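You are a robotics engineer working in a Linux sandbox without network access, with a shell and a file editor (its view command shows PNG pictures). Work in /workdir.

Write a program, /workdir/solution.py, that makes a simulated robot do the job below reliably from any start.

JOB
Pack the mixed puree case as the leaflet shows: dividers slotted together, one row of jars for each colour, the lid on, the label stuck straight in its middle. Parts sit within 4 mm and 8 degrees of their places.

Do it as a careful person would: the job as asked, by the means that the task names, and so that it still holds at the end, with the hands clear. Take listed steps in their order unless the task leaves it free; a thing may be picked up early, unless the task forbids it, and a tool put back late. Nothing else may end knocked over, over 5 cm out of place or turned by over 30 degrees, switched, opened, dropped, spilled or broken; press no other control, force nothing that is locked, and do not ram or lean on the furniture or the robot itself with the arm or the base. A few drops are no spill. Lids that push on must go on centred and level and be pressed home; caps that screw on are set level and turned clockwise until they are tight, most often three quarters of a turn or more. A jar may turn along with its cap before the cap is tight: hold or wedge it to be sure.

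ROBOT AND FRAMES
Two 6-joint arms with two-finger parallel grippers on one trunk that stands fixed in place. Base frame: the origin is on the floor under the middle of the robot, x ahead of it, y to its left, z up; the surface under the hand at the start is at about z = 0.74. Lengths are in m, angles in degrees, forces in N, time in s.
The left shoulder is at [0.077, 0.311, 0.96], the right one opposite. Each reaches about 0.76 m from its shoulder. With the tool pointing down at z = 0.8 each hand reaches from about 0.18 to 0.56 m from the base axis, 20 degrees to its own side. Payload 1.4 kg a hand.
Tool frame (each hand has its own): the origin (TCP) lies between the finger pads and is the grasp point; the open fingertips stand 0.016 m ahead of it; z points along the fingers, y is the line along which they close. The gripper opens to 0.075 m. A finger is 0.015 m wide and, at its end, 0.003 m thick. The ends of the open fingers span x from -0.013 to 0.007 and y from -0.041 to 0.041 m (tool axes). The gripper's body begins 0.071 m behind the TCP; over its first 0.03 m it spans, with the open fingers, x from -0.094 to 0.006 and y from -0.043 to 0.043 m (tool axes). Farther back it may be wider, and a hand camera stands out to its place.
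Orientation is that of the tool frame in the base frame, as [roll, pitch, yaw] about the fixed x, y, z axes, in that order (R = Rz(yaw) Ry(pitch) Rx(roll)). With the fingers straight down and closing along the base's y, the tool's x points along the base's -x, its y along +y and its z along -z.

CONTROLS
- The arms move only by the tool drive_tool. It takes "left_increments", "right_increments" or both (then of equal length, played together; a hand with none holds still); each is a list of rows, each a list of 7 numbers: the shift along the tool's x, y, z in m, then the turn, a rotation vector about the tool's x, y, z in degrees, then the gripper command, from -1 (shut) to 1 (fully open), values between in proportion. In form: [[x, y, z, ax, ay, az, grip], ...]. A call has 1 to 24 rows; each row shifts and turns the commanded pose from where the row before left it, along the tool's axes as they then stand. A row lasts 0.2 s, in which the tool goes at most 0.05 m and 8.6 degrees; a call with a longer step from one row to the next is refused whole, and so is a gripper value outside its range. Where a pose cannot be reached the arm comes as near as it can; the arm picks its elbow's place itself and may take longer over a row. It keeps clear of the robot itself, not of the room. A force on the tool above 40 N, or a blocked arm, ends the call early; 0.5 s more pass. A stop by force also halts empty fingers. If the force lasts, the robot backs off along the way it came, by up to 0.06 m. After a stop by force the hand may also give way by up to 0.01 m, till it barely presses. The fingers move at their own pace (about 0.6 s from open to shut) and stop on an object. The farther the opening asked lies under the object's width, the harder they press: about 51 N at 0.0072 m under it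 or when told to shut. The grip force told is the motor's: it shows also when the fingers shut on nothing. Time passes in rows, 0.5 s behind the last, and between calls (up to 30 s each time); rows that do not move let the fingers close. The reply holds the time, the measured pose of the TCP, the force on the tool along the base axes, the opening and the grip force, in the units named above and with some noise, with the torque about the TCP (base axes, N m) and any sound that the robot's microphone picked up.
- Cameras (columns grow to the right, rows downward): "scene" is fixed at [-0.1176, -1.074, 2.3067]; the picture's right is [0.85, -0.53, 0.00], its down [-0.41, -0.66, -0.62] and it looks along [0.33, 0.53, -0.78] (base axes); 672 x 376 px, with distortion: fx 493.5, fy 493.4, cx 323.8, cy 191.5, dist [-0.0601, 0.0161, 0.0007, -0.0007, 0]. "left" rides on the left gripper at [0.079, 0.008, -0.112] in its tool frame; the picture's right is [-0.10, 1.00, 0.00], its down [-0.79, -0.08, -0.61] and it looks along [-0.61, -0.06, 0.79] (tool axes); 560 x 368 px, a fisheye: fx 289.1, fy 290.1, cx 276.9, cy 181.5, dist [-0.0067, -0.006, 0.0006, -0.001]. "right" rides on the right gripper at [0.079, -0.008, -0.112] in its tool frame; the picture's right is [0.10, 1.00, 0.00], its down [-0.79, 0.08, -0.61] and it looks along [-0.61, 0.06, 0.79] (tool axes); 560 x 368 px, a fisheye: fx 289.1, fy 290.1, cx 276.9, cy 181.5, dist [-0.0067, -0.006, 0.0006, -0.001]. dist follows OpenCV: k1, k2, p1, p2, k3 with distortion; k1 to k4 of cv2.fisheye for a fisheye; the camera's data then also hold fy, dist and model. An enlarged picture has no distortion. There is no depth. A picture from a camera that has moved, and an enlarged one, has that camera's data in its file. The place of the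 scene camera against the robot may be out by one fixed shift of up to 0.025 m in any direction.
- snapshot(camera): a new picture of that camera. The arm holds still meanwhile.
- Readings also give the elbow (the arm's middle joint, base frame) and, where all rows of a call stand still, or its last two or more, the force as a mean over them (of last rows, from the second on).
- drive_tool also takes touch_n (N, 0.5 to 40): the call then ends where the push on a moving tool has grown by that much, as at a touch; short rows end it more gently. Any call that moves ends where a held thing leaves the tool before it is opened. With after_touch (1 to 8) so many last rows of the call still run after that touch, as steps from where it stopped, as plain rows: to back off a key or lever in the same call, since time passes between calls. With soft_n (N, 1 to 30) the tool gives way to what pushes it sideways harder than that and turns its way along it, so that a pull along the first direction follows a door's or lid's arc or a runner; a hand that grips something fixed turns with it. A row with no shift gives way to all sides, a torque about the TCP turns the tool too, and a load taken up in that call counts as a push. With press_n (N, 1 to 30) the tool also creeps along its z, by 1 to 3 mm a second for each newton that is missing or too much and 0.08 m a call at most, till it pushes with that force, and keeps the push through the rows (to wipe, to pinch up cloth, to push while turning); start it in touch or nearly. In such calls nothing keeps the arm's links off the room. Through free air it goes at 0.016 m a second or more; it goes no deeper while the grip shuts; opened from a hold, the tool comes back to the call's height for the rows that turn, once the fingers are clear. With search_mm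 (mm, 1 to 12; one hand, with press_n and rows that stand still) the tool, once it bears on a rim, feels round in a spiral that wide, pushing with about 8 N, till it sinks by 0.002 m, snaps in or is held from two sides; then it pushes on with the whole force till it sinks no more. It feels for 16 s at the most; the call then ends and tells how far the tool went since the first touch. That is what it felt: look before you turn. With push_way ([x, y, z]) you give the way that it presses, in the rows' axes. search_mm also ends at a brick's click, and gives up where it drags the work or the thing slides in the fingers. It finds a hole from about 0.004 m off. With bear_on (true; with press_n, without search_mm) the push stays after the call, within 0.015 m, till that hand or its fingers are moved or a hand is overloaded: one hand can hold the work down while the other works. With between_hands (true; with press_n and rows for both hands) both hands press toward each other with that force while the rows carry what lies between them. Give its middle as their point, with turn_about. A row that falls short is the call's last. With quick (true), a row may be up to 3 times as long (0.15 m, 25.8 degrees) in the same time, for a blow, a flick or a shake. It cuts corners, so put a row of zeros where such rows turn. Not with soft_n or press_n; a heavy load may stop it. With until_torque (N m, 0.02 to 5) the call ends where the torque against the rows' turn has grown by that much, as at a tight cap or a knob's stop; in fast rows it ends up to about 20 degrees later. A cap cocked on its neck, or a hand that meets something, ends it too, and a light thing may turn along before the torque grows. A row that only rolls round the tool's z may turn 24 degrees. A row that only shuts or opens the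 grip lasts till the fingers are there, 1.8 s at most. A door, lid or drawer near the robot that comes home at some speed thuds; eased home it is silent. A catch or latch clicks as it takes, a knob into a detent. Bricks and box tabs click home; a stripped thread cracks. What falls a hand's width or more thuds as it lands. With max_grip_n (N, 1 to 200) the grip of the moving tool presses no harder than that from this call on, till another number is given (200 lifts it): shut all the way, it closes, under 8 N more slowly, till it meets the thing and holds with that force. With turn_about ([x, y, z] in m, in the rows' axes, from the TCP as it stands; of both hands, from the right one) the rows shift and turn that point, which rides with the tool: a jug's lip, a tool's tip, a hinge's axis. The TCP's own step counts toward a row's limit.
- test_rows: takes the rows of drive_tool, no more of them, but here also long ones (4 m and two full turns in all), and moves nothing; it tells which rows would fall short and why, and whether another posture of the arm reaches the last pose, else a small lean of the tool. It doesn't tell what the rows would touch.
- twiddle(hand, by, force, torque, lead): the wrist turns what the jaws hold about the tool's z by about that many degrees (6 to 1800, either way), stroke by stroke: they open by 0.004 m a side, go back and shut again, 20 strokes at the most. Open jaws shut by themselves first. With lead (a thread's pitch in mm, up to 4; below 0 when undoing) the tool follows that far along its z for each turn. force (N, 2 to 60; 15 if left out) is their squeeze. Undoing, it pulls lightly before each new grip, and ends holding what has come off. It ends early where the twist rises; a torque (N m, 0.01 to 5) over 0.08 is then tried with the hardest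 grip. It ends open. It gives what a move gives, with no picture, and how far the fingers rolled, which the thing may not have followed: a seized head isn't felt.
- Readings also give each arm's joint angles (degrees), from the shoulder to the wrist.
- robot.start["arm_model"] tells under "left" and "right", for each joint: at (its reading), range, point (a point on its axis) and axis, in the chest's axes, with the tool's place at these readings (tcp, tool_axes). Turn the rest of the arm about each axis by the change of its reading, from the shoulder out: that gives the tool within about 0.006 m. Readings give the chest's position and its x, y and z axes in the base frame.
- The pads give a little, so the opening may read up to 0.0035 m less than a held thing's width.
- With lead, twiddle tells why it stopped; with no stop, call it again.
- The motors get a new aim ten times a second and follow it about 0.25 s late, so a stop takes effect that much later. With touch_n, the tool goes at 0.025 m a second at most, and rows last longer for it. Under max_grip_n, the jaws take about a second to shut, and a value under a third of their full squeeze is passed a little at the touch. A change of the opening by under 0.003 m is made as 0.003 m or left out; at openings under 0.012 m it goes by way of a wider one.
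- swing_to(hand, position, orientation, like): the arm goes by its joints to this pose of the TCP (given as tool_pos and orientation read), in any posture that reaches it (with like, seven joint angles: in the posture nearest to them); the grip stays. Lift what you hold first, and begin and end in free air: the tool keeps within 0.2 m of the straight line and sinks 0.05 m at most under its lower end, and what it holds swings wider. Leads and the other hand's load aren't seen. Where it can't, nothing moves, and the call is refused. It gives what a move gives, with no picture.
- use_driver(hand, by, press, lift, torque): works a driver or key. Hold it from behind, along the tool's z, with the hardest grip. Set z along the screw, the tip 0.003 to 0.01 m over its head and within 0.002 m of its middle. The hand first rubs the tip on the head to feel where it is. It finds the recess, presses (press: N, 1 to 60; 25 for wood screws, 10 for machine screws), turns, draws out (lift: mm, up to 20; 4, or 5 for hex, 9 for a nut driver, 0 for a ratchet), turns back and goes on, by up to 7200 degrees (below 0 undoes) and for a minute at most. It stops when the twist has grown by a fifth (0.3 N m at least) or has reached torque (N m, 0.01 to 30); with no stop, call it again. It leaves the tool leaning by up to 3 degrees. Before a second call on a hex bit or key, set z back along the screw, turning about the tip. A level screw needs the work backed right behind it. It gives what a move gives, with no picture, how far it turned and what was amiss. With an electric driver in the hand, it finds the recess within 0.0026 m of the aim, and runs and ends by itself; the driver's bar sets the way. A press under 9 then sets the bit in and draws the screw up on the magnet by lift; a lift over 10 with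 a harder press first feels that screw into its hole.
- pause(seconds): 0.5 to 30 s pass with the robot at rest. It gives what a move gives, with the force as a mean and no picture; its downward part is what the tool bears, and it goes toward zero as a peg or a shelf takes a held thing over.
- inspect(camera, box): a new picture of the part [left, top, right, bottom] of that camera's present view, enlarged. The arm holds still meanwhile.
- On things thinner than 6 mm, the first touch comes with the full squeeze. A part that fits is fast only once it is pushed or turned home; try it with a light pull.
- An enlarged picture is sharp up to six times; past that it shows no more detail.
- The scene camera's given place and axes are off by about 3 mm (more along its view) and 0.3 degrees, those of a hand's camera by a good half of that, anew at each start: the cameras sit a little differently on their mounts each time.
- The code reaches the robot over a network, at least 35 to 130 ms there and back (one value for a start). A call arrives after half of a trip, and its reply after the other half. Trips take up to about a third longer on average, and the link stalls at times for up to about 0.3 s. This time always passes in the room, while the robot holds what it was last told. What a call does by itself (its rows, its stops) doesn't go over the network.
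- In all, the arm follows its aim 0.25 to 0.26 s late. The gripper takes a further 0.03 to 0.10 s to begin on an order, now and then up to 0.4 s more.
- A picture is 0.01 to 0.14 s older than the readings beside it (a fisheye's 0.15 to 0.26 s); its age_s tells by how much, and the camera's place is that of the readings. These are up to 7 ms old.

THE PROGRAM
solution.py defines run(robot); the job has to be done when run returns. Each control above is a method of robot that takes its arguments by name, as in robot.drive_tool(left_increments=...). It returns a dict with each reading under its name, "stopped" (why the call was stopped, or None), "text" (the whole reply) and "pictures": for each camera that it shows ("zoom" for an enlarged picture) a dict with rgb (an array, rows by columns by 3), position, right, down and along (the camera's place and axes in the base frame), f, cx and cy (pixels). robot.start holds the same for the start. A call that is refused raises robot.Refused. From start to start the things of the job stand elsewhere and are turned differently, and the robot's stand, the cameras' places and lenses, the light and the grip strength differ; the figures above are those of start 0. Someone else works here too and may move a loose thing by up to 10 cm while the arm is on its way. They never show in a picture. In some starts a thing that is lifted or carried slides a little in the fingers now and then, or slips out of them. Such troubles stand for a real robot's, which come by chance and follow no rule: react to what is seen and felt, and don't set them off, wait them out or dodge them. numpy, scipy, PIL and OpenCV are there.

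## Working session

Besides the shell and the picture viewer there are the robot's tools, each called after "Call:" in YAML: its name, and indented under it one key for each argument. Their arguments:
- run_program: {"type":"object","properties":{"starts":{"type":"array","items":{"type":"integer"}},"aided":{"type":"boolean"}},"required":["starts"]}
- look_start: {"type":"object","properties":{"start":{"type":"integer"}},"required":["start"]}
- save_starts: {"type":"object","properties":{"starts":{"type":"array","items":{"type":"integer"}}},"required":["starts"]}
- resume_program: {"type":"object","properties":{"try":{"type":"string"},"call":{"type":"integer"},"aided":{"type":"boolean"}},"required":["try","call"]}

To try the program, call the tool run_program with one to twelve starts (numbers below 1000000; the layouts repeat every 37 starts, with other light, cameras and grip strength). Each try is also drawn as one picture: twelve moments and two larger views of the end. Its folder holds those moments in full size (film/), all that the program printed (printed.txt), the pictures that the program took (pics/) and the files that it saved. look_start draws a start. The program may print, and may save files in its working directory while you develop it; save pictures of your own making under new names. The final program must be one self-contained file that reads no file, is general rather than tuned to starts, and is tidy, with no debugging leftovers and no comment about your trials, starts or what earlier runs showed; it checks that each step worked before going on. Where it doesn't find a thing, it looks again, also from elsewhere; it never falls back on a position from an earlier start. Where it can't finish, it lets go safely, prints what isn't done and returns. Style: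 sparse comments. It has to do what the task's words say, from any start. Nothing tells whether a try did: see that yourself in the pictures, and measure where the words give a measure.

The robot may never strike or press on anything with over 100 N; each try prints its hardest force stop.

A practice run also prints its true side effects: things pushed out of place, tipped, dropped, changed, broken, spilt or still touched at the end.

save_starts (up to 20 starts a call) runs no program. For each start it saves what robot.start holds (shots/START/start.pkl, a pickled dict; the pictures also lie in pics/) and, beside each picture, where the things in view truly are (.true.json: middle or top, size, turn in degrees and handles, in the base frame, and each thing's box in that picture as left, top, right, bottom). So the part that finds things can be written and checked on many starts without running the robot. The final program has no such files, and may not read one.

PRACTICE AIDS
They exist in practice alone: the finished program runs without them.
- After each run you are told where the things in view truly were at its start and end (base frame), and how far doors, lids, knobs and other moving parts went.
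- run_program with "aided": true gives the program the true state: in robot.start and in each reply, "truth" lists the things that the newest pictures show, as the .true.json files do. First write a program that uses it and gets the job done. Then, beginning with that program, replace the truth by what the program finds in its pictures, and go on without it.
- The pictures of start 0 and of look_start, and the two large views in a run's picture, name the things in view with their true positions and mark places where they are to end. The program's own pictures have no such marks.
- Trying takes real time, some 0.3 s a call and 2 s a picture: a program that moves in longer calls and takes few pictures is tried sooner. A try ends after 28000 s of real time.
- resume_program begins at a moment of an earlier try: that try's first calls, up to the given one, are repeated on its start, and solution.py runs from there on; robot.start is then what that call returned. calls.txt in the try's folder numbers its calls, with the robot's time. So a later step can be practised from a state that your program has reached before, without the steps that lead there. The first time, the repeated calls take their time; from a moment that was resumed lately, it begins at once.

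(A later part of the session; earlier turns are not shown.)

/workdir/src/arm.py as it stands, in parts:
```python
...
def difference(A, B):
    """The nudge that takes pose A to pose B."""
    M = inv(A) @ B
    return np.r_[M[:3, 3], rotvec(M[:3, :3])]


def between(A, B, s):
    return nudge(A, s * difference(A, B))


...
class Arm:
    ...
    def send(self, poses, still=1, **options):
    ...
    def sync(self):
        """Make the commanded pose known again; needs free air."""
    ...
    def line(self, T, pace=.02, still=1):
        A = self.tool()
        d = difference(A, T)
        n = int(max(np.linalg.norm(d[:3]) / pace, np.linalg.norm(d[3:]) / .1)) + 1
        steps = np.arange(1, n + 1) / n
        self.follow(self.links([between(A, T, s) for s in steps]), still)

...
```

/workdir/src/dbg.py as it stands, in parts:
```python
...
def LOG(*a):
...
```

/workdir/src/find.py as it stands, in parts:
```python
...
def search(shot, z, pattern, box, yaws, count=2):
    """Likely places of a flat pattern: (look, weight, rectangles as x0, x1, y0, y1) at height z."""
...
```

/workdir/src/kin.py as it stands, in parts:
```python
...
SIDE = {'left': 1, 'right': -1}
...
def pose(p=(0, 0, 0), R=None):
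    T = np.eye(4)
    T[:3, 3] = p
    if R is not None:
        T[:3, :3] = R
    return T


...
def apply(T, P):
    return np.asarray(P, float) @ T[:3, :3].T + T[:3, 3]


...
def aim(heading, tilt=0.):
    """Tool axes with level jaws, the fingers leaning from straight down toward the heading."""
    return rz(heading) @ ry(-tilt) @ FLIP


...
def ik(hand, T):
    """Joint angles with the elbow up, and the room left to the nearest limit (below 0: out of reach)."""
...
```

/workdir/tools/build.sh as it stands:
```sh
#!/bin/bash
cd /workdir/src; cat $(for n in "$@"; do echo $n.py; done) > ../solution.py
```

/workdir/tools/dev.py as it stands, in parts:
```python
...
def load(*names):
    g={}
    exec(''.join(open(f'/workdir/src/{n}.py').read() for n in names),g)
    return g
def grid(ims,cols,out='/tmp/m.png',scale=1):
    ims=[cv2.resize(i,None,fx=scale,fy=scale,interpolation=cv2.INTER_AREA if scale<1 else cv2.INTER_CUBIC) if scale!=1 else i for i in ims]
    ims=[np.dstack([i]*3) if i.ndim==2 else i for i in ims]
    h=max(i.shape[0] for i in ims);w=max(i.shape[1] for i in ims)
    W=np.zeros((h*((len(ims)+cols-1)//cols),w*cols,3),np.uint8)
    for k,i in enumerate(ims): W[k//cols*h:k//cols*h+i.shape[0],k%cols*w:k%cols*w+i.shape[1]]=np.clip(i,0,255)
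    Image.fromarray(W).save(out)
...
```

Call:
run_program:
  starts: [14]
  aided: true

```text
start 14: the program ran to its end; ended at 337 s after 234 calls; force stops 0; side effects: none; picture: runs/011_start14/film.png
truly, at the start (base frame, m): puree case middle [0.401, -0.051, 0.777], turned -88.0 degrees; long divider strip middle [0.24, -0.299, 0.772], turned -100.0 degrees; long divider strip middle [0.269, -0.304, 0.772], turned -100.0 degrees; short divider strip middle [0.299, -0.309, 0.773], turned -100.0 degrees; short divider strip middle [0.328, -0.315, 0.773], turned -100.0 degrees; short divider strip middle [0.358, -0.32, 0.773], turned -100.0 degrees; puree jar middle [0.432, 0.235, 0.774], turned -135.0 degrees; puree jar middle [0.337, 0.394, 0.774], turned -156.0 degrees; puree jar middle [0.287, 0.53, 0.774], turned -69.0 degrees; puree jar middle [0.248, -0.021, 0.774], turned 36.0 degrees; puree jar middle [0.393, 0.506, 0.774], turned 81.0 degrees; puree jar middle [0.605, 0.104, 0.774], turned -173.0 degrees; puree jar middle [0.342, 0.314, 0.774], turned 10.0 degrees; puree jar middle [0.272, 0.166, 0.774], turned -146.0 degrees; puree jar middle [0.447, 0.347, 0.774], turned 121.0 degrees; puree jar middle [0.487, 0.491, 0.774], turned 0.0 degrees
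truly, at the end (base frame, m): puree case middle [0.401, -0.053, 0.777], turned -88.0 degrees; long divider strip middle [0.242, -0.299, 0.772], turned -100.0 degrees; long divider strip middle [0.373, -0.055, 0.77], turned -88.0 degrees; short divider strip middle [0.4, -0.134, 0.783], turned -178.0 degrees; short divider strip middle [0.402, -0.053, 0.769], turned -178.0 degrees; short divider strip middle [0.399, 0.003, 0.769], turned -178.0 degrees; puree jar middle [0.432, 0.235, 0.774], turned -135.0 degrees; puree jar middle [0.337, 0.394, 0.774], turned -156.0 degrees; puree jar middle [0.287, 0.53, 0.774], turned -69.0 degrees; puree jar middle [0.248, -0.021, 0.774], turned 36.0 degrees; puree jar middle [0.393, 0.506, 0.774], turned 81.0 degrees; puree jar middle [0.605, 0.104, 0.774], turned -173.0 degrees; puree jar middle [0.342, 0.314, 0.774], turned 10.0 degrees; puree jar middle [0.272, 0.166, 0.774], turned -146.0 degrees; puree jar middle [0.447, 0.347, 0.774], turned 121.0 degrees; puree jar middle [0.487, 0.491, 0.774], turned 0.0 degrees
```

```bash
cd /workdir && cat runs/011_start14/printed.txt; grep -v "check.*jar" runs/011_start14/log.txt | cut -c1-170 | sed -n '1,200p' | awk 'NR>14'
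```

```text
#15 check left case n104/104 odd0.8 d[-0.8 -1.1  0.9] [-0.3 -0.1  0. ]
#15 check left case n78/78 odd1.2 d[-3.6 -4.8 -1.7] [ 0.1  0.  -0.1]
#15 check left case n64/64 odd0.2 d[ 0.2  0.1 -0.1] [-0. -0. -0.]
#15 check left case n108/108 odd0.8 d[ 0.1  1.  -1.6] [ 0.1 -0.  -0. ]
#17 case (0.4058 -0.0547 0.7400|[ 0.  0. 92.])
#17 rack (0.3023 -0.3121 0.7400|[   0.     0.  -100.6])
#17 lid (0.5233 -0.3606 0.7975|[  0.    0.  100.6])
#17 purple jar 1 (0.4527 0.3430 0.7400|[ 0.   0.  -0.5])
#17 purple jar 2 (0.4598 0.1500 0.7400|[ 0.   0.  -0.1])
#17 purple jar 3 (0.4923 0.4875 0.7400|[0.  0.  0.4])
#17 purple jar 4 (0.2471 0.3346 0.7400|[ 0.   0.  -0.1])
#17 green jar 1 (0.3477 0.3105 0.7400|[ 0.   0.  -0.5])
#17 green jar 2 (0.2767 0.1626 0.7400|[0.  0.  0.1])
#17 green jar 3 (0.3983 0.5029 0.7400|[ 0.   0.  -0.1])
#17 green jar 4 (0.6090 0.0997 0.7400|[ 0.   0.  -0.1])
#17 orange jar 1 (0.2921 0.5260 0.7400|[0.  0.  0.1])
#17 orange jar 2 (0.3423 0.3906 0.7400|[0.  0.  0.5])
#17 orange jar 3 (0.4368 0.2309 0.7400|[0. 0. 0.])
#17 orange jar 4 (0.2518 -0.0232 0.7400|[ 0.  0. -0.])
#17 plan long strip 1 (0.0051 -0.0000 -0.0018|[180.  15.  -0.]) (0.0000 -0.0285 0.0520|[   0.    0. -180.])
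#18 check right rack n190/193 odd2.1 d[-0.2 -0.2 -0.6] [-0.2 -0.1  0.3]
#19 at grip [-27.7 -34.7 -16. ]
#19 width 0
#19 in hand [  74.6  -74.   -24.9 -397.2 -204.3  855.2]
#22 check right case n41/41 odd1.5 d[ 0.9  2.1 -0.1] [ 0.1 -0.1  0. ]
#23 check left case n138/138 odd1.6 d[-2.  -1.8  0.9] [-0.2 -0.  -0.1]
#23 hover [1.8 0.6 1. ] True [0.1 0.3 1.2]
#25 down 0.064 [ 0.4  0.2 -1.5]
#27 down 0.052 [ 0.5 -0.8  0.1]
#27 down 0.04 [ 0.  -0.4  1.1]
#29 down 0.02 [-0.3 -0.4 -1.5]
#29 down 0.001 [-0.3  0.   1.2]
#30 plan long strip 2 (0.0051 -0.0000 -0.0018|[180.  15.  -0.]) (0.0000 0.0285 0.0520|[   0.    0. -180.])
#31 check right rack n152/155 odd2.1 d[ 1.1 -0.   0.1] [-0.   0.  -0.3]
#32 at grip [ 1.2 -1.4  1. ]
#32 width 0.0023
#32 in hand [ 0.1 -0.5  0.3  0.2  2.4  0.5]
#35 check right case n81/81 odd3.1 d[-2.3 -2.  -1.3] [ 0.   0.3 -0.2]
#36 check left case n130/138 odd2.5 d[ 1.9 -2.  -0.5] [-0.1 -0.1  0.2]
#36 hover [1.3 1.2 0.5] True [ 0.3 -0.6  0.2]
#38 down 0.064 [ 0.7  0.7 -0.5]
#40 down 0.052 [0.2 0.2 1.1]
#40 down 0.04 [-0.  -0.6  0.6]
#42 down 0.02 [0.2 0.1 0.1]
#42 down 0.001 [-0.1  0.2 -1.7]
#43 plan short strip 1 (0.0051 -0.0000 -0.0018|[180.  15.  -0.]) (-0.0570 0.0000 0.0540|[ 0.  0. 90.])
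#44 check right rack n120/120 odd1.3 d[ 0.3  0.3 -0.1] [-0.   0.  -0.2]
#45 at grip [ 1.2 -0.4 -0.1]
#45 width 0.0023
#45 in hand [-0.   0.8 -0.1  3.8 -0.8  0.4]
#48 check right case n91/91 odd1.8 d[ 1.8 -0.1 -0.1] [ 0. -0. -0.]
#49 check left case n120/138 odd3.2 d[-1.6  1.9 -0.5] [ 0.1 -0.1 -0.4]
#49 hover [-0.6 -0.1 -2.1] False [1.9 1.  2.3]
#51 down 0.064 [ 2.7  0.8 -5.6]
#53 down 0.052 [-2.7 -0.3 -2.2]
#53 down 0.04 [-3.5 -1.  -7.3]
#55 down 0.02 [ -3.5  -1.6 -23.9]
#56 plan short strip 2 (0.0051 -0.0000 -0.0018|[180.  15.  -0.]) (0.0000 0.0000 0.0540|[ 0.  0. 90.])
#57 check right rack n85/85 odd2.3 d[ 1.3  0.5 -0. ] [ 0.  -0.  -0.2]
#58 at grip [ 0.  -2.4 -0.2]
#58 width 0.0023
#58 in hand [-1.  -0.1  0.5 -3.4 -1.9  0.3]
#61 check right case n84/84 odd1.0 d[-0.6  0.  -0.2] [ 0.   0.1 -0. ]
#62 check left case n102/138 odd3.2 d[ 0.6 -2.9  0. ] [-0.2 -0.   0.1]
#62 hover [-1.7 -1.3  0.2] False [-0.6 -0.2 -0.8]
#64 down 0.064 [1.3 1.2 1.2]
#66 down 0.052 [-0.1  0.3 -1.2]
#66 down 0.04 [ 1.4 -0.2  1.2]
#68 down 0.02 [0.8 0.8 1.5]
#68 down 0.001 [ 0.5  0.  -0.2]
#69 plan short strip 3 (0.0051 -0.0000 -0.0018|[180.  15.  -0.]) (0.0570 0.0000 0.0540|[ 0.  0. 90.])
#70 check right rack n47/47 odd1.7 d[0.9 0.6 0.2] [ 0.  -0.  -0.1]
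#71 at grip [ 1.6 -2.1  1.2]
#71 width 0.0023
#71 in hand [-0.5 -0.7  0.7 -0.5  0.1 -4.7]
#74 check right case n79/79 odd1.4 d[0.1 0.6 0.7] [-0.   0.1 -0. ]
#75 check left case n108/138 odd0.6 d[-0.   0.  -0.6] [ 0.1 -0.1  0. ]
#75 hover [-0.1  0.2 -0.2] True [-0.1  0.2 -0.2]
#77 down 0.064 [ 0.4 -0.3  1. ]
#79 down 0.052 [-0.8 -0.4 -0.7]
#79 down 0.04 [0.3 0.7 1.7]
#81 down 0.02 [ 0.1  0.4 -0.5]
#81 down 0.001 [1.2 0.5 0.8]
```

```bash
cd /workdir && sed -n 36,52p runs/011_start14/calls.txt | cut -c1-260; python3 -c "
import sys;sys.path.insert(0,'tools')
from dev import *
L=pickle.load(open('runs/011_start14/log.pkl','rb'))['log']
grid([L[i]['pic']['rgb'][:300] for i in (18,31,33,36,37,49,50,52,54,62,63,82)],3,scale=.95)
"
```

```text
36 74.0 s drive_tool
37 74.1 s snapshot
38 79.5 s drive_tool
39 81.2 s drive_tool
40 81.3 s snapshot
41 90.7 s drive_tool
42 91.7 s drive_tool
43 94.9 s drive_tool
44 95.0 s snapshot
45 96.3 s drive_tool
46 97.5 s drive_tool
47 97.7 s snapshot
48 101.5 s drive_tool
49 102.9 s drive_tool
50 104.0 s drive_tool
51 104.8 s drive_tool
52 105.6 s drive_tool
```

View /tmp/m.png

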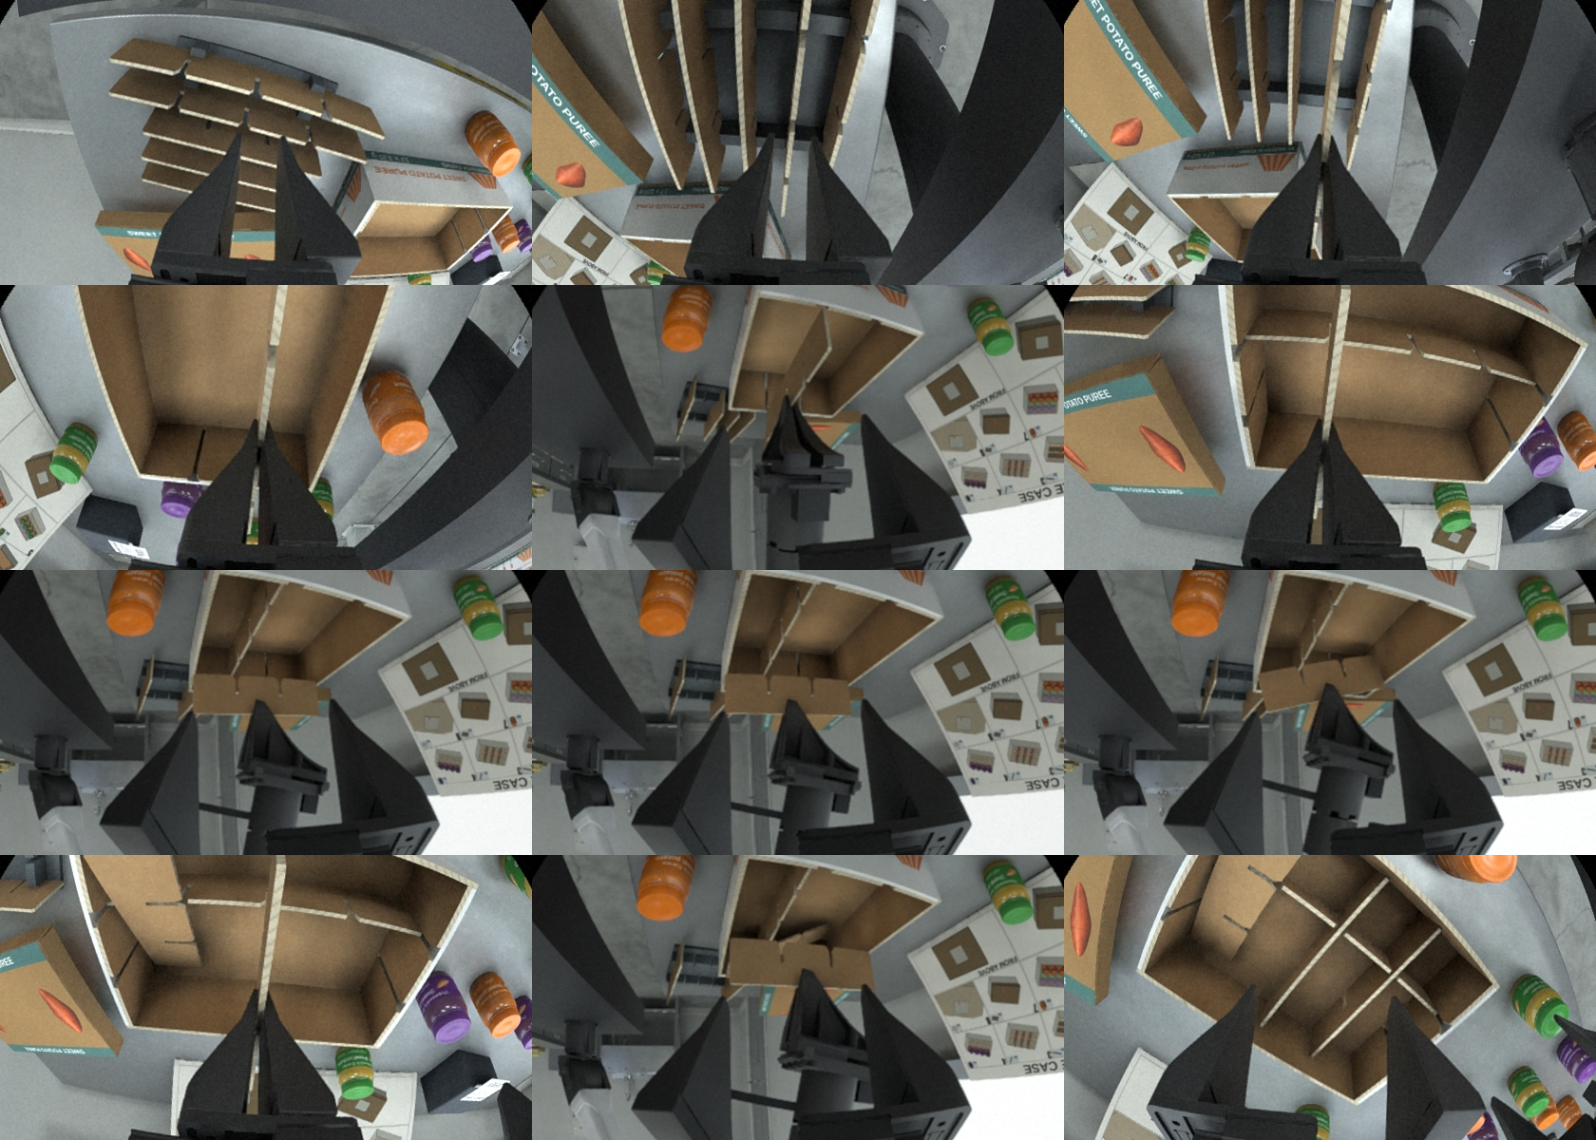

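```bash
cd /workdir
cat > src/xh.py <<'EOF'
D=np.radians
def run(robot):
    arms={h:Arm(robot,h) for h in SIDE}
    for a in arms.values(): a.sync()
    a=arms['right']
    a.line(pose([.3,-.3,.95],aim(0,.2)))
    def test(T):
        d=difference(a.cmd,T)
        r=robot.test_rows(right_increments=[[*map(float,d[:3]),*map(float,np.degrees(d[3:])),1]])
        return r['text'][:230]
    for p,h,t in [((.24,-.3,.83),80,15),((.24,-.3,.83),-100,15),((.24,-.3,.83),80,5),((.24,-.3,.88),80,15),((.27,-.3,.83),80,15),((.24,-.4,.83),80,15),((.24,-.4,.83),-90,15),((.24,-.02,.83),30,15),((.24,-.02,.83),0,30),((.2,-.3,.83),0,15)]:
        T=pose(p,aim(D(h),D(t)));q,room=ik('right',T)
        print(p,h,t,np.degrees(q).round(),round(room,2),test(T))
EOF
tools/build.sh kin view track shot arm world xh
```

```text
(no output)
```

Call:
run_program:
  starts: [14]
  aided: true

```text
start 14: the program ran to its end; ended at 7 s after 13 calls; force stops 0; side effects: none; picture: runs/012_start14/film.png
truly, at the start (base frame, m): puree case middle [0.401, -0.051, 0.777], turned -88.0 degrees; long divider strip middle [0.24, -0.299, 0.772], turned -100.0 degrees; long divider strip middle [0.269, -0.304, 0.772], turned -100.0 degrees; short divider strip middle [0.299, -0.309, 0.773], turned -100.0 degrees; short divider strip middle [0.328, -0.315, 0.773], turned -100.0 degrees; short divider strip middle [0.358, -0.32, 0.773], turned -100.0 degrees; puree jar middle [0.432, 0.235, 0.774], turned -135.0 degrees; puree jar middle [0.337, 0.394, 0.774], turned -156.0 degrees; puree jar middle [0.287, 0.53, 0.774], turned -69.0 degrees; puree jar middle [0.248, -0.021, 0.774], turned 36.0 degrees; puree jar middle [0.393, 0.506, 0.774], turned 81.0 degrees; puree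 jar middle [0.605, 0.104, 0.774], turned -173.0 degrees; puree jar middle [0.342, 0.314, 0.774], turned 10.0 degrees; puree jar middle [0.272, 0.166, 0.774], turned -146.0 degrees; puree jar middle [0.447, 0.347, 0.774], turned 121.0 degrees; puree jar middle [0.487, 0.491, 0.774], turned 0.0 degrees
truly, at the end (base frame, m): puree case middle [0.401, -0.051, 0.777], turned -88.0 degrees; long divider strip middle [0.24, -0.299, 0.772], turned -100.0 degrees; long divider strip middle [0.269, -0.304, 0.772], turned -100.0 degrees; short divider strip middle [0.299, -0.309, 0.773], turned -100.0 degrees; short divider strip middle [0.328, -0.315, 0.773], turned -100.0 degrees; short divider strip middle [0.358, -0.32, 0.773], turned -100.0 degrees; puree jar middle [0.432, 0.235, 0.774], turned -135.0 degrees; puree jar middle [0.337, 0.394, 0.774], turned -156.0 degrees; puree jar middle [0.287, 0.53, 0.774], turned -69.0 degrees; puree jar middle [0.248, -0.021, 0.774], turned 36.0 degrees; puree jar middle [0.393, 0.506, 0.774], turned 81.0 degrees; puree jar middle [0.605, 0.104, 0.774], turned -173.0 degrees; puree jar middle [0.342, 0.314, 0.774], turned 10.0 degrees; puree jar middle [0.272, 0.166, 0.774], turned -146.0 degrees; puree jar middle [0.447, 0.347, 0.774], turned 121.0 degrees; puree jar middle [0.487, 0.491, 0.774], turned 0.0 degrees
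(0.24, -0.3, 0.83) 80 15 [ -0. -11. 149.  39. 105.  80.] 0.45 every row is in reach
(0.24, -0.3, 0.83) -100 15 [   0.   -9.  148.   44.   75. -101.] 0.31 every row is in reach
(0.24, -0.3, 0.83) 80 5 [  9.  -9. 148.  39.  95.  71.] 0.47 every row is in reach
(0.24, -0.3, 0.88) 80 15 [ -0. -18. 141.  54. 105.  80.] 0.59 every row is in reach
(0.27, -0.3, 0.83) 80 15 [ -0.  -4. 143.  38. 105.  80.] 0.55 every row is in reach
(0.24, -0.4, 0.83) 80 15 [-29.  -3. 142.  45. 104. 110.] 0.14 every row is in reach
(0.24, -0.4, 0.83) -90 15 [-29.  -6. 146.  33.  77. -60.] 0.51 every row is in reach
(0.24, -0.02, 0.83) 30 15 [ 57.  18. 118.  30.  83. -27.] 0.99 every row is in reach
(0.24, -0.02, 0.83) 0 30 [ 64.  15. 125.  26.  63. -61.] 0.88 every row is in reach
(0.2, -0.3, 0.83) 0 15 [  0. -27. 160.  33.  90.   0.] 0.27 right hand would fall short: row 1 (row 1: the arm would meet the robot's body; short by 0.079 m and 2.0 degrees; no clear posture reaches the last pose from here; it does with the tool turned by [0.0, 30.0, 0.0] degrees about the
```

```bash
cd /workdir && cat > src/xh.py <<'EOF'
import pickle
D=np.radians
def run(robot):
    arms={h:Arm(robot,h) for h in SIDE}
    for a in arms.values(): a.sync()
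    a=arms['right'];arms['left'].line(pose([.28,.5,.98],aim(.3,.15)))
    rng=np.random.default_rng(0);log=[]
    def test(T):
        d=difference(a.cmd,T)
        return robot.test_rows(right_increments=[[*map(float,d[:3]),*map(float,np.degrees(d[3:])),1]])['text']
    for y0,z0 in ((-.3,.86),(-.08,.9),(-.45,.95)):
        a.line(pose([.4,y0,z0+.04],aim(np.arctan2(y0+.3,.34),.4)))
        n=0
        while n<130:
            p=[rng.uniform(.14,.36),y0+rng.uniform(-.12,.15),rng.uniform(.78,1.02)]
            T=pose(p,aim(np.arctan2(p[1]+.3,p[0]-.06)+rng.uniform(-1.6,1.6),rng.uniform(0,1.1)))
            q,room=ik('right',T)
            if room<.05: continue
            n+=1;log.append((T,q,a.cmd.copy(),test(T)))
    T=pose([.2,-.3,.83],aim(0,.26))
    a.line(pose([.34,-.3,.9],aim(0,.26)))
    r=a.send([between(a.cmd,T,s) for s in np.linspace(.1,1,10)],2)
    print({k:v for k,v in r.items() if k in('stopped','text')})
    pickle.dump(log,open('log.pkl','wb'))
EOF
tools/build.sh kin view track shot arm world xh
```

```text
(no output)
```

Call:
run_program:
  starts: [13]
  aided: true

```text
start 13: the program ran to its end; ended at 76 s after 398 calls; force stops 0; side effects: none; picture: runs/013_start13/film.png
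truly, at the start (base frame, m): puree case middle [0.584, -0.188, 0.777], turned -97.0 degrees; long divider strip middle [0.394, -0.468, 0.772], turned -86.0 degrees; long divider strip middle [0.424, -0.466, 0.772], turned -86.0 degrees; short divider strip middle [0.454, -0.464, 0.773], turned -86.0 degrees; short divider strip middle [0.484, -0.461, 0.773], turned -86.0 degrees; short divider strip middle [0.514, -0.459, 0.773], turned -86.0 degrees; puree jar middle [0.541, 0.273, 0.774], turned 27.0 degrees; puree jar middle [0.428, 0.363, 0.774], turned -132.0 degrees; puree jar middle [0.511, 0.099, 0.774], turned 173.0 degrees; puree jar middle [0.409, -0.258, 0.774], turned -125.0 degrees; puree jar middle [0.429, 0.235, 0.774], turned 24.0 degrees; puree jar middle [0.639, 0.189, 0.774], turned 114.0 degrees; puree jar middle [0.416, 0.15, 0.774], turned 80.0 degrees; puree jar middle [0.404, -0.03, 0.774], turned 144.0 degrees; puree jar middle [0.746, 0.341, 0.774], turned 53.0 degrees; puree jar middle [0.594, 0.075, 0.774], turned -173.0 degrees
truly, at the end (base frame, m): puree case middle [0.584, -0.188, 0.777], turned -97.0 degrees; long divider strip middle [0.394, -0.468, 0.772], turned -86.0 degrees; long divider strip middle [0.424, -0.466, 0.772], turned -86.0 degrees; short divider strip middle [0.454, -0.464, 0.773], turned -86.0 degrees; short divider strip middle [0.484, -0.461, 0.773], turned -86.0 degrees; short divider strip middle [0.514, -0.459, 0.773], turned -86.0 degrees; puree jar middle [0.541, 0.273, 0.774], turned 27.0 degrees; puree jar middle [0.428, 0.363, 0.774], turned -132.0 degrees; puree jar middle [0.511, 0.099, 0.774], turned 173.0 degrees; puree jar middle [0.409, -0.258, 0.774], turned -125.0 degrees; puree jar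 middle [0.429, 0.235, 0.774], turned 24.0 degrees; puree jar middle [0.639, 0.189, 0.774], turned 114.0 degrees; puree jar middle [0.416, 0.15, 0.774], turned 80.0 degrees; puree jar middle [0.404, -0.03, 0.774], turned 144.0 degrees; puree jar middle [0.746, 0.341, 0.774], turned 53.0 degrees; puree jar middle [0.594, 0.075, 0.774], turned -173.0 degrees
{'stopped': None, 'text': "clock: 76.4\nleft_tool_pos: [0.2836, 0.5051, 0.9803]\nleft_orientation: [179.9, 9.1, -162.9]\nleft_wrist_force: [-1.0, -0.8, -0.2]\nleft_torque: [-0.01, 0.02, 0.01]\nleft_opening: 0.0749\nleft_grip_force: 0.2\nleft_joint angles: [-41.2, 7.8, 0.0, 95.2, 68.6, 86.4, -23.8]\nleft_elbow: [0.102, 0.3368, 1.222]\nright_tool_pos: [0.2575, -0.2974, 0.8608]\nright_orientation: [179.6, 14.3, -179.8]\nright_wrist_force: [1.8, 0.0, 0.6]\nright_torque: [0.02, 0.05, 0.03]\nright_opening: 0.0749\nright_grip_force: 0.1\nright_joint angles: [0.4, -14.4, 0.0, 144.3, 35.7, 89.6, 0.2]\nright_elbow: [0.014, -0.3, 1.216]\nright hand out of reach, approached as far as the arm can: row 6 (row 6: the arm would meet the robot's body; short by 0.004 m and 0.0 degrees)\nright joints allow a turn about the tool's z of: [130.0, -130.0]\nchest position: [0.0001, -0.0001, 0.9599]\nchest axes: [[1.0, 0.0, 0.0], [0.0, 1.0, 0.0], [0.0, 0.0, 1.0]]"}
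```

```bash
cd /workdir && cat > tools/t_body.py <<'EOF'
from cal import *
import re
g=load('kin','view','track','shot','arm','world','find','models','room');globals().update(g)
L=pickle.load(open('/workdir/runs/013_start13/log.pkl','rb'))
from collections import Counter
print(Counter(re.sub(r'[-\d.]+','#',t)[:95] for *_,t in L).most_common(6))
rows=[]
for T,q,A,t in L:
    if 'body' in t:
        short=float(re.search(r'short by ([\d.]+) m',t).group(1));d=difference(A,T);s=1-short/np.linalg.norm(d[:3])
        E=between(A,T,s);cam=apply(E,[.079,-.008,-.112])
        rows.append((cam,E[:3,3],apply(E,[-.044,0,-.166]),np.degrees(ik('right',E)[0]),short))
for c,p,w,q,s in sorted(rows,key=lambda r:r[0][1])[::2]: print('cam',c,'tcp',p,'cross',w,q.round(),s)
ok=np.array([apply(T,[.079,-.008,-.112]) for T,q,A,t in L if 'every' in t])
print(len(ok));print(ok[np.argsort(ok[:,0])[:16]])
EOF
cd tools; python3 t_body.py
```

```text
[('every row is in reach', 309), ("right hand would fall short: row # (row #: the arm would meet the robot's body; short by # m an", 81)]
cam [ 0.121 -0.535  0.879] tcp [ 0.219 -0.453  0.829] cross [ 0.176 -0.487  0.992] [-58.   2. 141.  41. 123.  95.] 0.026
cam [ 0.08  -0.44   0.924] tcp [ 0.183 -0.356  0.889] cross [ 0.124 -0.4    1.044] [-57. -33. 151.  64. 130.  94.] 0.01
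cam [ 0.056 -0.434  0.876] tcp [ 0.167 -0.488  0.816] cross [ 0.131 -0.467  0.983] [-67. -12. 158.  11. 107.  34.] 0.021
cam [ 0.125 -0.408  0.998] tcp [ 0.19  -0.33   0.905] cross [ 0.192 -0.322  1.076] [ -9. -34. 144.  62.  99.  55.] 0.049
cam [ 0.101 -0.374  0.901] tcp [ 0.202 -0.444  0.839] cross [ 0.172 -0.42   1.006] [-47. -24. 159.  18.  94.   8.] 0.033
cam [ 0.129 -0.365  0.908] tcp [ 0.206 -0.313  0.807] cross [ 0.225 -0.301  0.977] [ -0. -12. 157.  28.  93.  30.] 0.03
cam [ 0.19  -0.363  0.859] tcp [ 0.31  -0.303  0.829] cross [ 0.239 -0.336  0.982] [-11. -14. 162.  -4. 113.  26.] 0.028
cam [ 0.084 -0.359  0.987] tcp [ 0.183 -0.35   0.892] cross [ 0.194 -0.349  1.064] [-20. -32. 146.  55.  94.  21.] 0.025
cam [ 0.108 -0.355  0.97 ] tcp [ 0.146 -0.227  0.941] cross [ 0.119 -0.303  1.093] [ -3. -58. 147.  76. 131.  67.] 0.005
cam [ 0.149 -0.342  0.873] tcp [ 0.219 -0.451  0.827] cross [ 0.191 -0.399  0.988] [-37. -21. 163.   5.  77. -19.] 0.019
cam [ 0.19  -0.331  0.861] tcp [ 0.302 -0.401  0.825] cross [ 0.244 -0.359  0.981] [-18. -11. 160.  -7.  78. -14.] 0.041
cam [ 0.15  -0.329  0.973] tcp [ 0.274 -0.342  0.916] cross [ 0.23  -0.332  1.081] [-11. -30. 144.  36.  90.   2.] 0.138
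cam [ 0.15  -0.325  0.958] tcp [ 0.283 -0.359  0.964] cross [ 0.172 -0.322  1.09 ] [-11. -56. 155.  24.  84.  -3.] 0.02
cam [ 0.199 -0.318  0.82 ] tcp [ 0.24  -0.188  0.805] cross [ 0.208 -0.278  0.948] [  8. -11. 170.  -7. 131.  49.] 0.01
cam [ 0.219 -0.317  0.94 ] tcp [ 0.218 -0.41   0.838] cross [ 0.203 -0.432  1.008] [-43. -10. 147.  36.  86. -57.] 0.089
cam [ 0.149 -0.313  0.938] tcp [ 0.282 -0.34   0.914] cross [ 0.199 -0.318  1.063] [ -7. -44. 155.  23.  85.  -5.] 0.016
cam [ 0.139 -0.292  0.884] tcp [ 0.218 -0.19   0.838] cross [ 0.18  -0.237  0.999] [ 28. -34. 166.  15. 103.  17.] 0.041
cam [ 0.154 -0.291  0.971] tcp [ 0.281 -0.326  0.933] cross [ 0.217 -0.297  1.09 ] [  1. -37. 146.  35.  76. -14.] 0.125
cam [ 0.15  -0.281  0.95 ] tcp [ 0.255 -0.271  0.863] cross [ 0.254 -0.27   1.034] [  9. -15. 145.  36.  88.  -7.] 0.091
cam [ 0.132 -0.277  1.   ] tcp [ 0.204 -0.183  0.931] cross [ 0.186 -0.205  1.1  ] [ 37. -33. 140.  49.  95.  10.] 0.012
cam [ 0.127 -0.275  0.884] tcp [ 0.23  -0.365  0.875] cross [ 0.159 -0.292  1.014] [  5. -55. 168.  28.  54. -35.] 0.038
cam [ 0.189 -0.268  0.908] tcp [ 0.206 -0.136  0.872] cross [ 0.198 -0.207  1.028] [ 34. -27. 155.  24. 118.  37.] 0.069
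cam [ 0.147 -0.261  0.95 ] tcp [ 0.275 -0.275  0.902] cross [ 0.219 -0.264  1.064] [ 13. -33. 149.  31.  77. -19.] 0.057
cam [ 0.204 -0.257  0.949] tcp [ 0.172 -0.377  0.892] cross [ 0.187 -0.335  1.057] [-15. -30. 147.  65.  60. -94.] 0.014
cam [ 0.132 -0.247  0.931] tcp [ 0.253 -0.203  0.883] cross [ 0.199 -0.22   1.045] [ 30. -32. 154.  25.  83. -12.] 0.061
cam [ 0.132 -0.236  0.952] tcp [ 0.234 -0.164  0.895] cross [ 0.195 -0.188  1.061] [ 40. -28. 148.  30.  86.  -7.] 0.076
cam [ 0.193 -0.231  0.986] tcp [ 0.203 -0.149  0.877] cross [ 0.21  -0.111  1.044] [ 52.  -2. 131.  50.  91.  26.] 0.013
cam [ 0.163 -0.219  0.913] tcp [ 0.201 -0.094  0.873] cross [ 0.181 -0.157  1.031] [ 50. -23. 153.  14. 103.  15.] 0.047
cam [ 0.087 -0.21   0.987] tcp [ 0.194 -0.124  0.979] cross [ 0.11  -0.184  1.117] [ 67. -49. 145.  37.  66. -21.] 0.052
cam [ 0.113 -0.199  0.92 ] tcp [ 0.201 -0.303  0.902] cross [ 0.148 -0.228  1.047] [ 39. -34. 151.  67.  43. -94.] 0.017
cam [ 0.183 -0.192  0.872] tcp [ 0.318 -0.17   0.858] cross [ 0.222 -0.177  1.   ] [ 37. -13. 157.  -8.  66. -21.] 0.025
cam [ 0.272 -0.168  0.844] tcp [ 0.209 -0.047  0.838] cross [ 0.267 -0.135  0.974] [ 39.  10. 137.  21. 141.  66.] 0.075
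cam [ 0.108 -0.152  0.872] tcp [ 0.243 -0.174  0.861] cross [ 0.146 -0.151  1.001] [ 60. -18. 156.  23.  43. -64.] 0.036
cam [ 0.097 -0.142  0.917] tcp [ 0.199 -0.184  0.836] cross [ 0.19  -0.179  1.007] [ 43. -14. 150.  37.  73. -68.] 0.007
cam [ 0.122 -0.125  0.893] tcp [ 0.217 -0.187  0.816] cross [ 0.204 -0.177  0.987] [ 41.  -7. 150.  32.  70. -77.] 0.041
cam [ 0.142 -0.114  0.875] tcp [ 0.267 -0.171  0.874] cross [ 0.171 -0.119  1.006] [ 59.  -5. 143.  37.  36. -83.] 0.005
cam [ 0.187 -0.085  0.974] tcp [0.205 0.004 0.872] cross [0.209 0.03  1.041] [ 66.  22. 103.  49.  90.   9.] 0.039
cam [ 0.25  -0.072  0.961] tcp [0.214 0.002 0.851] cross [0.199 0.038 1.018] [ 68.  26. 103.  50.  91.  43.] 0.006
cam [ 0.062 -0.044  0.918] tcp [ 0.183 -0.076  0.863] cross [ 0.137 -0.059  1.028] [ 72.   3. 130.  48.  58. -91.] 0.027
cam [ 0.121 -0.032  0.873] tcp [0.238 0.029 0.834] cross [0.175 0.002 0.992] [ 69.  15. 127.   9.  64. -38.] 0.036
cam [ 0.188 -0.018  0.867] tcp [ 0.323 -0.018  0.842] cross [ 0.239 -0.006  0.991] [ 59.  20. 119.  17.  51. -52.] 0.06
309
[[ 0.013 -0.477  0.927]
 [ 0.032  0.01   0.976]
 [ 0.033 -0.482  0.987]
 [ 0.035 -0.169  0.959]
 [ 0.041 -0.555  0.922]
 [ 0.045 -0.118  0.966]
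 [ 0.045 -0.02   1.113]
 [ 0.048 -0.284  1.045]
 [ 0.049 -0.368  1.099]
 [ 0.051 -0.057  0.897]
 [ 0.059 -0.19   1.045]
 [ 0.061 -0.027  0.962]
 [ 0.065 -0.398  1.022]
 [ 0.066 -0.184  1.018]
 [ 0.068 -0.527  0.777]
 [ 0.076 -0.138  1.046]]
```

```bash
cd /workdir && cat > tools/t_body.py <<'EOF'
from cal import *
import re
g=load('kin','view','track','shot','arm','world','find','models','room');globals().update(g)
L=pickle.load(open('/workdir/runs/013_start13/log.pkl','rb'))
def feats(T):
    q=ik('right',T)[0];cam=apply(T,[.079,-.008,-.112])
    r=np.hypot(cam[0]-.06,cam[1]+.3);up=max(cam[2]-.97,.9-cam[2],0)
    return np.hypot(r,up),np.degrees(q[2])
rows=[]
for T,q,A,t in L:
    F=np.array([feats(between(A,T,s)) for s in np.linspace(.2,1,9)])
    rows.append((F[:,0].min(),F[:,1].max(),'body' in t,T,q,t))
print('ok but near');
for d,j,b,T,q,t in rows:
    if not b and (d<.1 or j>155): print('%.3f %d'%(d,j),apply(T,[.079,-.008,-.112]),np.degrees(q).round())
print('bad but far')
for d,j,b,T,q,t in rows:
    if b and d>.1 and j<155: print('%.3f %d'%(d,j),apply(T,[.079,-.008,-.112]),T[:3,3],np.degrees(q).round(),t[75:170])
EOF
cd tools; python3 t_body.py
```

```text
ok but near
0.169 155 [ 0.194 -0.398  0.863] [-14.  -7. 156.   9. 115.  46.]
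0.183 158 [ 0.205 -0.407  0.837] [-24.  -2. 159. -13. 119.  34.]
0.097 144 [ 0.152 -0.27   0.919] [  5.   3. 145.  32.  90. -14.]
0.184 161 [ 0.246 -0.314  0.821] [  6.  -1. 162. -17. 131.  43.]
0.089 136 [ 0.134 -0.29   1.019] [-23. -33. 136.  58.  80. -26.]
0.070 144 [ 0.101 -0.352  0.99 ] [  8. -60. 144.  74. 123.  53.]
0.141 157 [ 0.159 -0.2    0.875] [ 26. -22. 158.  29.  48. -68.]
0.186 159 [ 0.201 -0.424  0.84 ] [-32.  -2. 159. -20. 117.  25.]
0.129 158 [ 0.151 -0.209  0.886] [ 21. -27. 158.  35.  51. -68.]
0.091 160 [ 0.128 -0.239  0.904] [  3. -31. 160.  32.  71. -44.]
0.128 158 [ 0.183 -0.334  0.939] [-10. -50. 158.  12. 111.  12.]
0.177 157 [ 0.212 -0.395  0.862] [-22. -16. 158.  10. 137.  54.]
0.113 159 [ 0.145 -0.375  0.907] [ -8. -41. 159.  45. 124.  62.]
0.228 155 [ 0.27  -0.256  0.808] [ 21.  11. 156. -26. 125.  35.]
0.099 144 [ 0.159 -0.3    0.963] [  6. -46. 144.  74. 151.  80.]
0.097 149 [ 0.099 -0.211  0.95 ] [ 49. -37. 150.  35.  70. -28.]
0.104 160 [ 0.143 -0.241  0.881] [ 31. -18. 160.   6.  83. -11.]
0.192 163 [ 0.224 -0.208  0.862] [ 32. -12. 163. -32.  92.   1.]
0.129 156 [ 0.182 -0.274  0.867] [-11.  -5. 156.   9.  76. -35.]
0.105 169 [ 0.161 -0.328  0.895] [-13. -54. 169.   4.  79.  -6.]
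0.151 159 [ 0.202 -0.266  0.855] [  6. -19. 160.  22.  35. -69.]
0.081 152 [ 0.129 -0.343  0.916] [-36. -13. 152.  26.  88.  -7.]
0.136 157 [ 0.176 -0.23   0.887] [ 15. -26. 158.  23.  50. -54.]
0.078 134 [ 0.048 -0.284  1.045] [ -3. -54. 134.  73.  83. -14.]
0.093 148 [ 0.122 -0.37   0.96 ] [-36. -36. 148.  33.  96.   9.]
0.108 155 [ 0.09  -0.404  0.89 ] [-57. -12. 155.  14.  96.  14.]
0.147 155 [ 0.183 -0.379  0.893] [-40. -28. 156.  23.  40. -54.]
0.099 161 [ 0.105 -0.388  0.909] [-44. -43. 161.  21. 111.  23.]
0.158 168 [ 0.206 -0.349  0.862] [-13. -24. 169. -21. 110.  13.]
bad but far
0.142 150 [ 0.091 -0.138  0.916] [ 0.193 -0.18   0.834] [ 45. -14. 151.  38.  73. -71.] ody; short by 0.007 m and 1.0 degrees; no clear posture reaches the last pose from here; it doe
0.160 151 [ 0.097 -0.094  0.88 ] [ 0.184 -0.167  0.803] [ 52.  -3. 151.  34.  70. -96.] ody; short by 0.041 m and 7.0 degrees; no clear posture reaches the last pose from here)
0.170 147 [ 0.14  -0.109  0.872] [ 0.264 -0.167  0.873] [ 60.  -3. 142.  39.  35. -88.] ody; short by 0.005 m and 1.0 degrees; no clear posture reaches the last pose from here; it doe
0.113 151 [ 0.104 -0.193  0.916] [ 0.184 -0.303  0.903] [  48.  -31.  151.   77.   43. -112.] ody; short by 0.017 m and 5.0 degrees; no clear posture reaches the last pose from here; it doe
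0.126 151 [ 0.072 -0.446  0.922] [ 0.174 -0.359  0.889] [-63. -30. 151.  68. 130. 103.] ody; short by 0.01 m and 2.0 degrees; no clear posture reaches the last pose from here; it does
0.201 152 [ 0.257 -0.262  0.877] [ 0.187 -0.165  0.81 ] [ 37.  -7. 153.  32. 115.  84.] ody; short by 0.037 m and 12.0 degrees; no clear posture reaches the last pose from here)
0.194 129 [ 0.161 -0.134  0.938] [ 0.14  -0.029  0.852] [ 73.   5. 129.  31.  96.  23.] ody; short by 0.071 m and 16.0 degrees; no clear posture reaches the last pose from here)
0.278 119 [0.158 0.044 0.801] [0.29  0.007 0.799] [ 70.  36. 110.  33.  36. -88.] ody; short by 0.06 m and 18.0 degrees; no clear posture reaches the last pose from here; it doe
0.257 132 [ 0.118 -0.019  0.848] [0.254 0.001 0.844] [ 73.  14. 132.   7.  42. -56.] ody; short by 0.028 m and 6.0 degrees; no clear posture reaches the last pose from here; it doe
0.275 103 [ 0.248 -0.067  0.959] [0.209 0.004 0.849] [ 69.  26. 102.  50.  91.  44.] ody; short by 0.006 m and 2.0 degrees; no clear posture reaches the last pose from here; it doe
0.214 143 [ 0.027 -0.06   0.813] [ 0.164 -0.047  0.803] [ 89.  15. 140.  21.  40. -86.] ody; short by 0.08 m and 12.0 degrees; no clear posture reaches the last pose from here)
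0.245 137 [ 0.254 -0.117  0.79 ] [ 0.143 -0.037  0.803] [ 46.  23. 136.  30. 150. 100.] ody; short by 0.075 m and 29.0 degrees; no clear posture reaches the last pose from here)
0.259 127 [ 0.091 -0.012  0.85 ] [0.211 0.046 0.817] [ 76.  20. 127.   6.  59. -45.] ody; short by 0.036 m and 3.0 degrees; no clear posture reaches the last pose from here; it doe
0.221 154 [ 0.168 -0.094  0.85 ] [0.14 0.04 0.86] [ 66.   1. 154. -30. 117.  18.] ody; short by 0.05 m and 12.0 degrees; no clear posture reaches the last pose from here)
0.257 105 [ 0.161 -0.056  0.922] [0.194 0.032 0.823] [ 68.  29. 104.  38.  90.  -3.] ody; short by 0.025 m and 3.0 degrees; no clear posture reaches the last pose from here)
0.263 126 [ 0.252 -0.031  0.843] [0.143 0.052 0.857] [ 57.  20. 122.  25. 150.  75.] ody; short by 0.053 m and 20.0 degrees; no clear posture reaches the last pose from here)
0.229 129 [ 0.039 -0.031  0.906] [ 0.158 -0.076  0.854] [  78.    6.  129.   53.   58. -105.] ody; short by 0.027 m and 6.0 degrees; no clear posture reaches the last pose from here)
0.158 150 [ 0.058 -0.142  0.9  ] [ 0.151 -0.14   0.8  ] [ 55.  -2. 151.  27.  83. -58.] ody; short by 0.031 m and 4.0 degrees; no clear posture reaches the last pose from here)
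0.143 132 [ 0.186 -0.234  0.984] [ 0.192 -0.153  0.873] [ 54.  -3. 133.  50.  90.  27.] ody; short by 0.013 m and 3.0 degrees; no clear posture reaches the last pose from here; it doe
0.248 103 [ 0.166 -0.068  0.967] [0.17  0.018 0.86 ] [ 72.  25. 101.  50.  91.  10.] ody; short by 0.039 m and 8.0 degrees; no clear posture reaches the last pose from here; it doe
0.266 126 [0.113 0.024 0.828] [0.249 0.016 0.843] [ 79.  26. 118.  28.  29. -81.] ody; short by 0.049 m and 14.0 degrees; no clear posture reaches the last pose from here; it do
0.188 153 [ 0.246 -0.308  0.795] [ 0.212 -0.441  0.787] [-13.  11. 153.  21.  39. -97.] ody; short by 0.008 m and 3.0 degrees; no clear posture reaches the last pose from here; it doe
0.194 143 [ 0.244 -0.373  0.868] [ 0.144 -0.467  0.855] [ -33.   -1.  143.   56.   43. -115.] ody; short by 0.014 m and 6.0 degrees; no clear posture reaches the last pose from here)
0.220 141 [ 0.111 -0.546  0.859] [ 0.2   -0.453  0.812] [-63.   6. 142.  43. 123. 109.] ody; short by 0.026 m and 7.0 degrees; no clear posture reaches the last pose from here; it doe
0.119 145 [ 0.124 -0.198  0.993] [ 0.147 -0.308  0.915] [  5. -45. 146.  79.  70. -87.] ody; short by 0.045 m and 8.0 degrees; no clear posture reaches the last pose from here)
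0.120 152 [ 0.085 -0.418  0.937] [ 0.17  -0.393  0.832] [-32. -15. 153.  39.  93.  43.] ody; short by 0.013 m and 2.0 degrees; no clear posture reaches the last pose from here)
0.192 149 [ 0.143 -0.473  0.955] [ 0.189 -0.393  0.853] [-27. -19. 149.  49.  97.  82.] ody; short by 0.015 m and 5.0 degrees; no clear posture reaches the last pose from here)
0.148 148 [ 0.201 -0.255  0.943] [ 0.16  -0.373  0.887] [ -14.  -31.  149.   67.   60. -100.] ody; short by 0.014 m and 5.0 degrees; no clear posture reaches the last pose from here; it doe
0.108 151 [ 0.108 -0.395  0.985] [ 0.15  -0.306  0.889] [  3. -44. 151.  67.  99.  57.] ody; short by 0.049 m and 13.0 degrees; no clear posture reaches the last pose from here)
```

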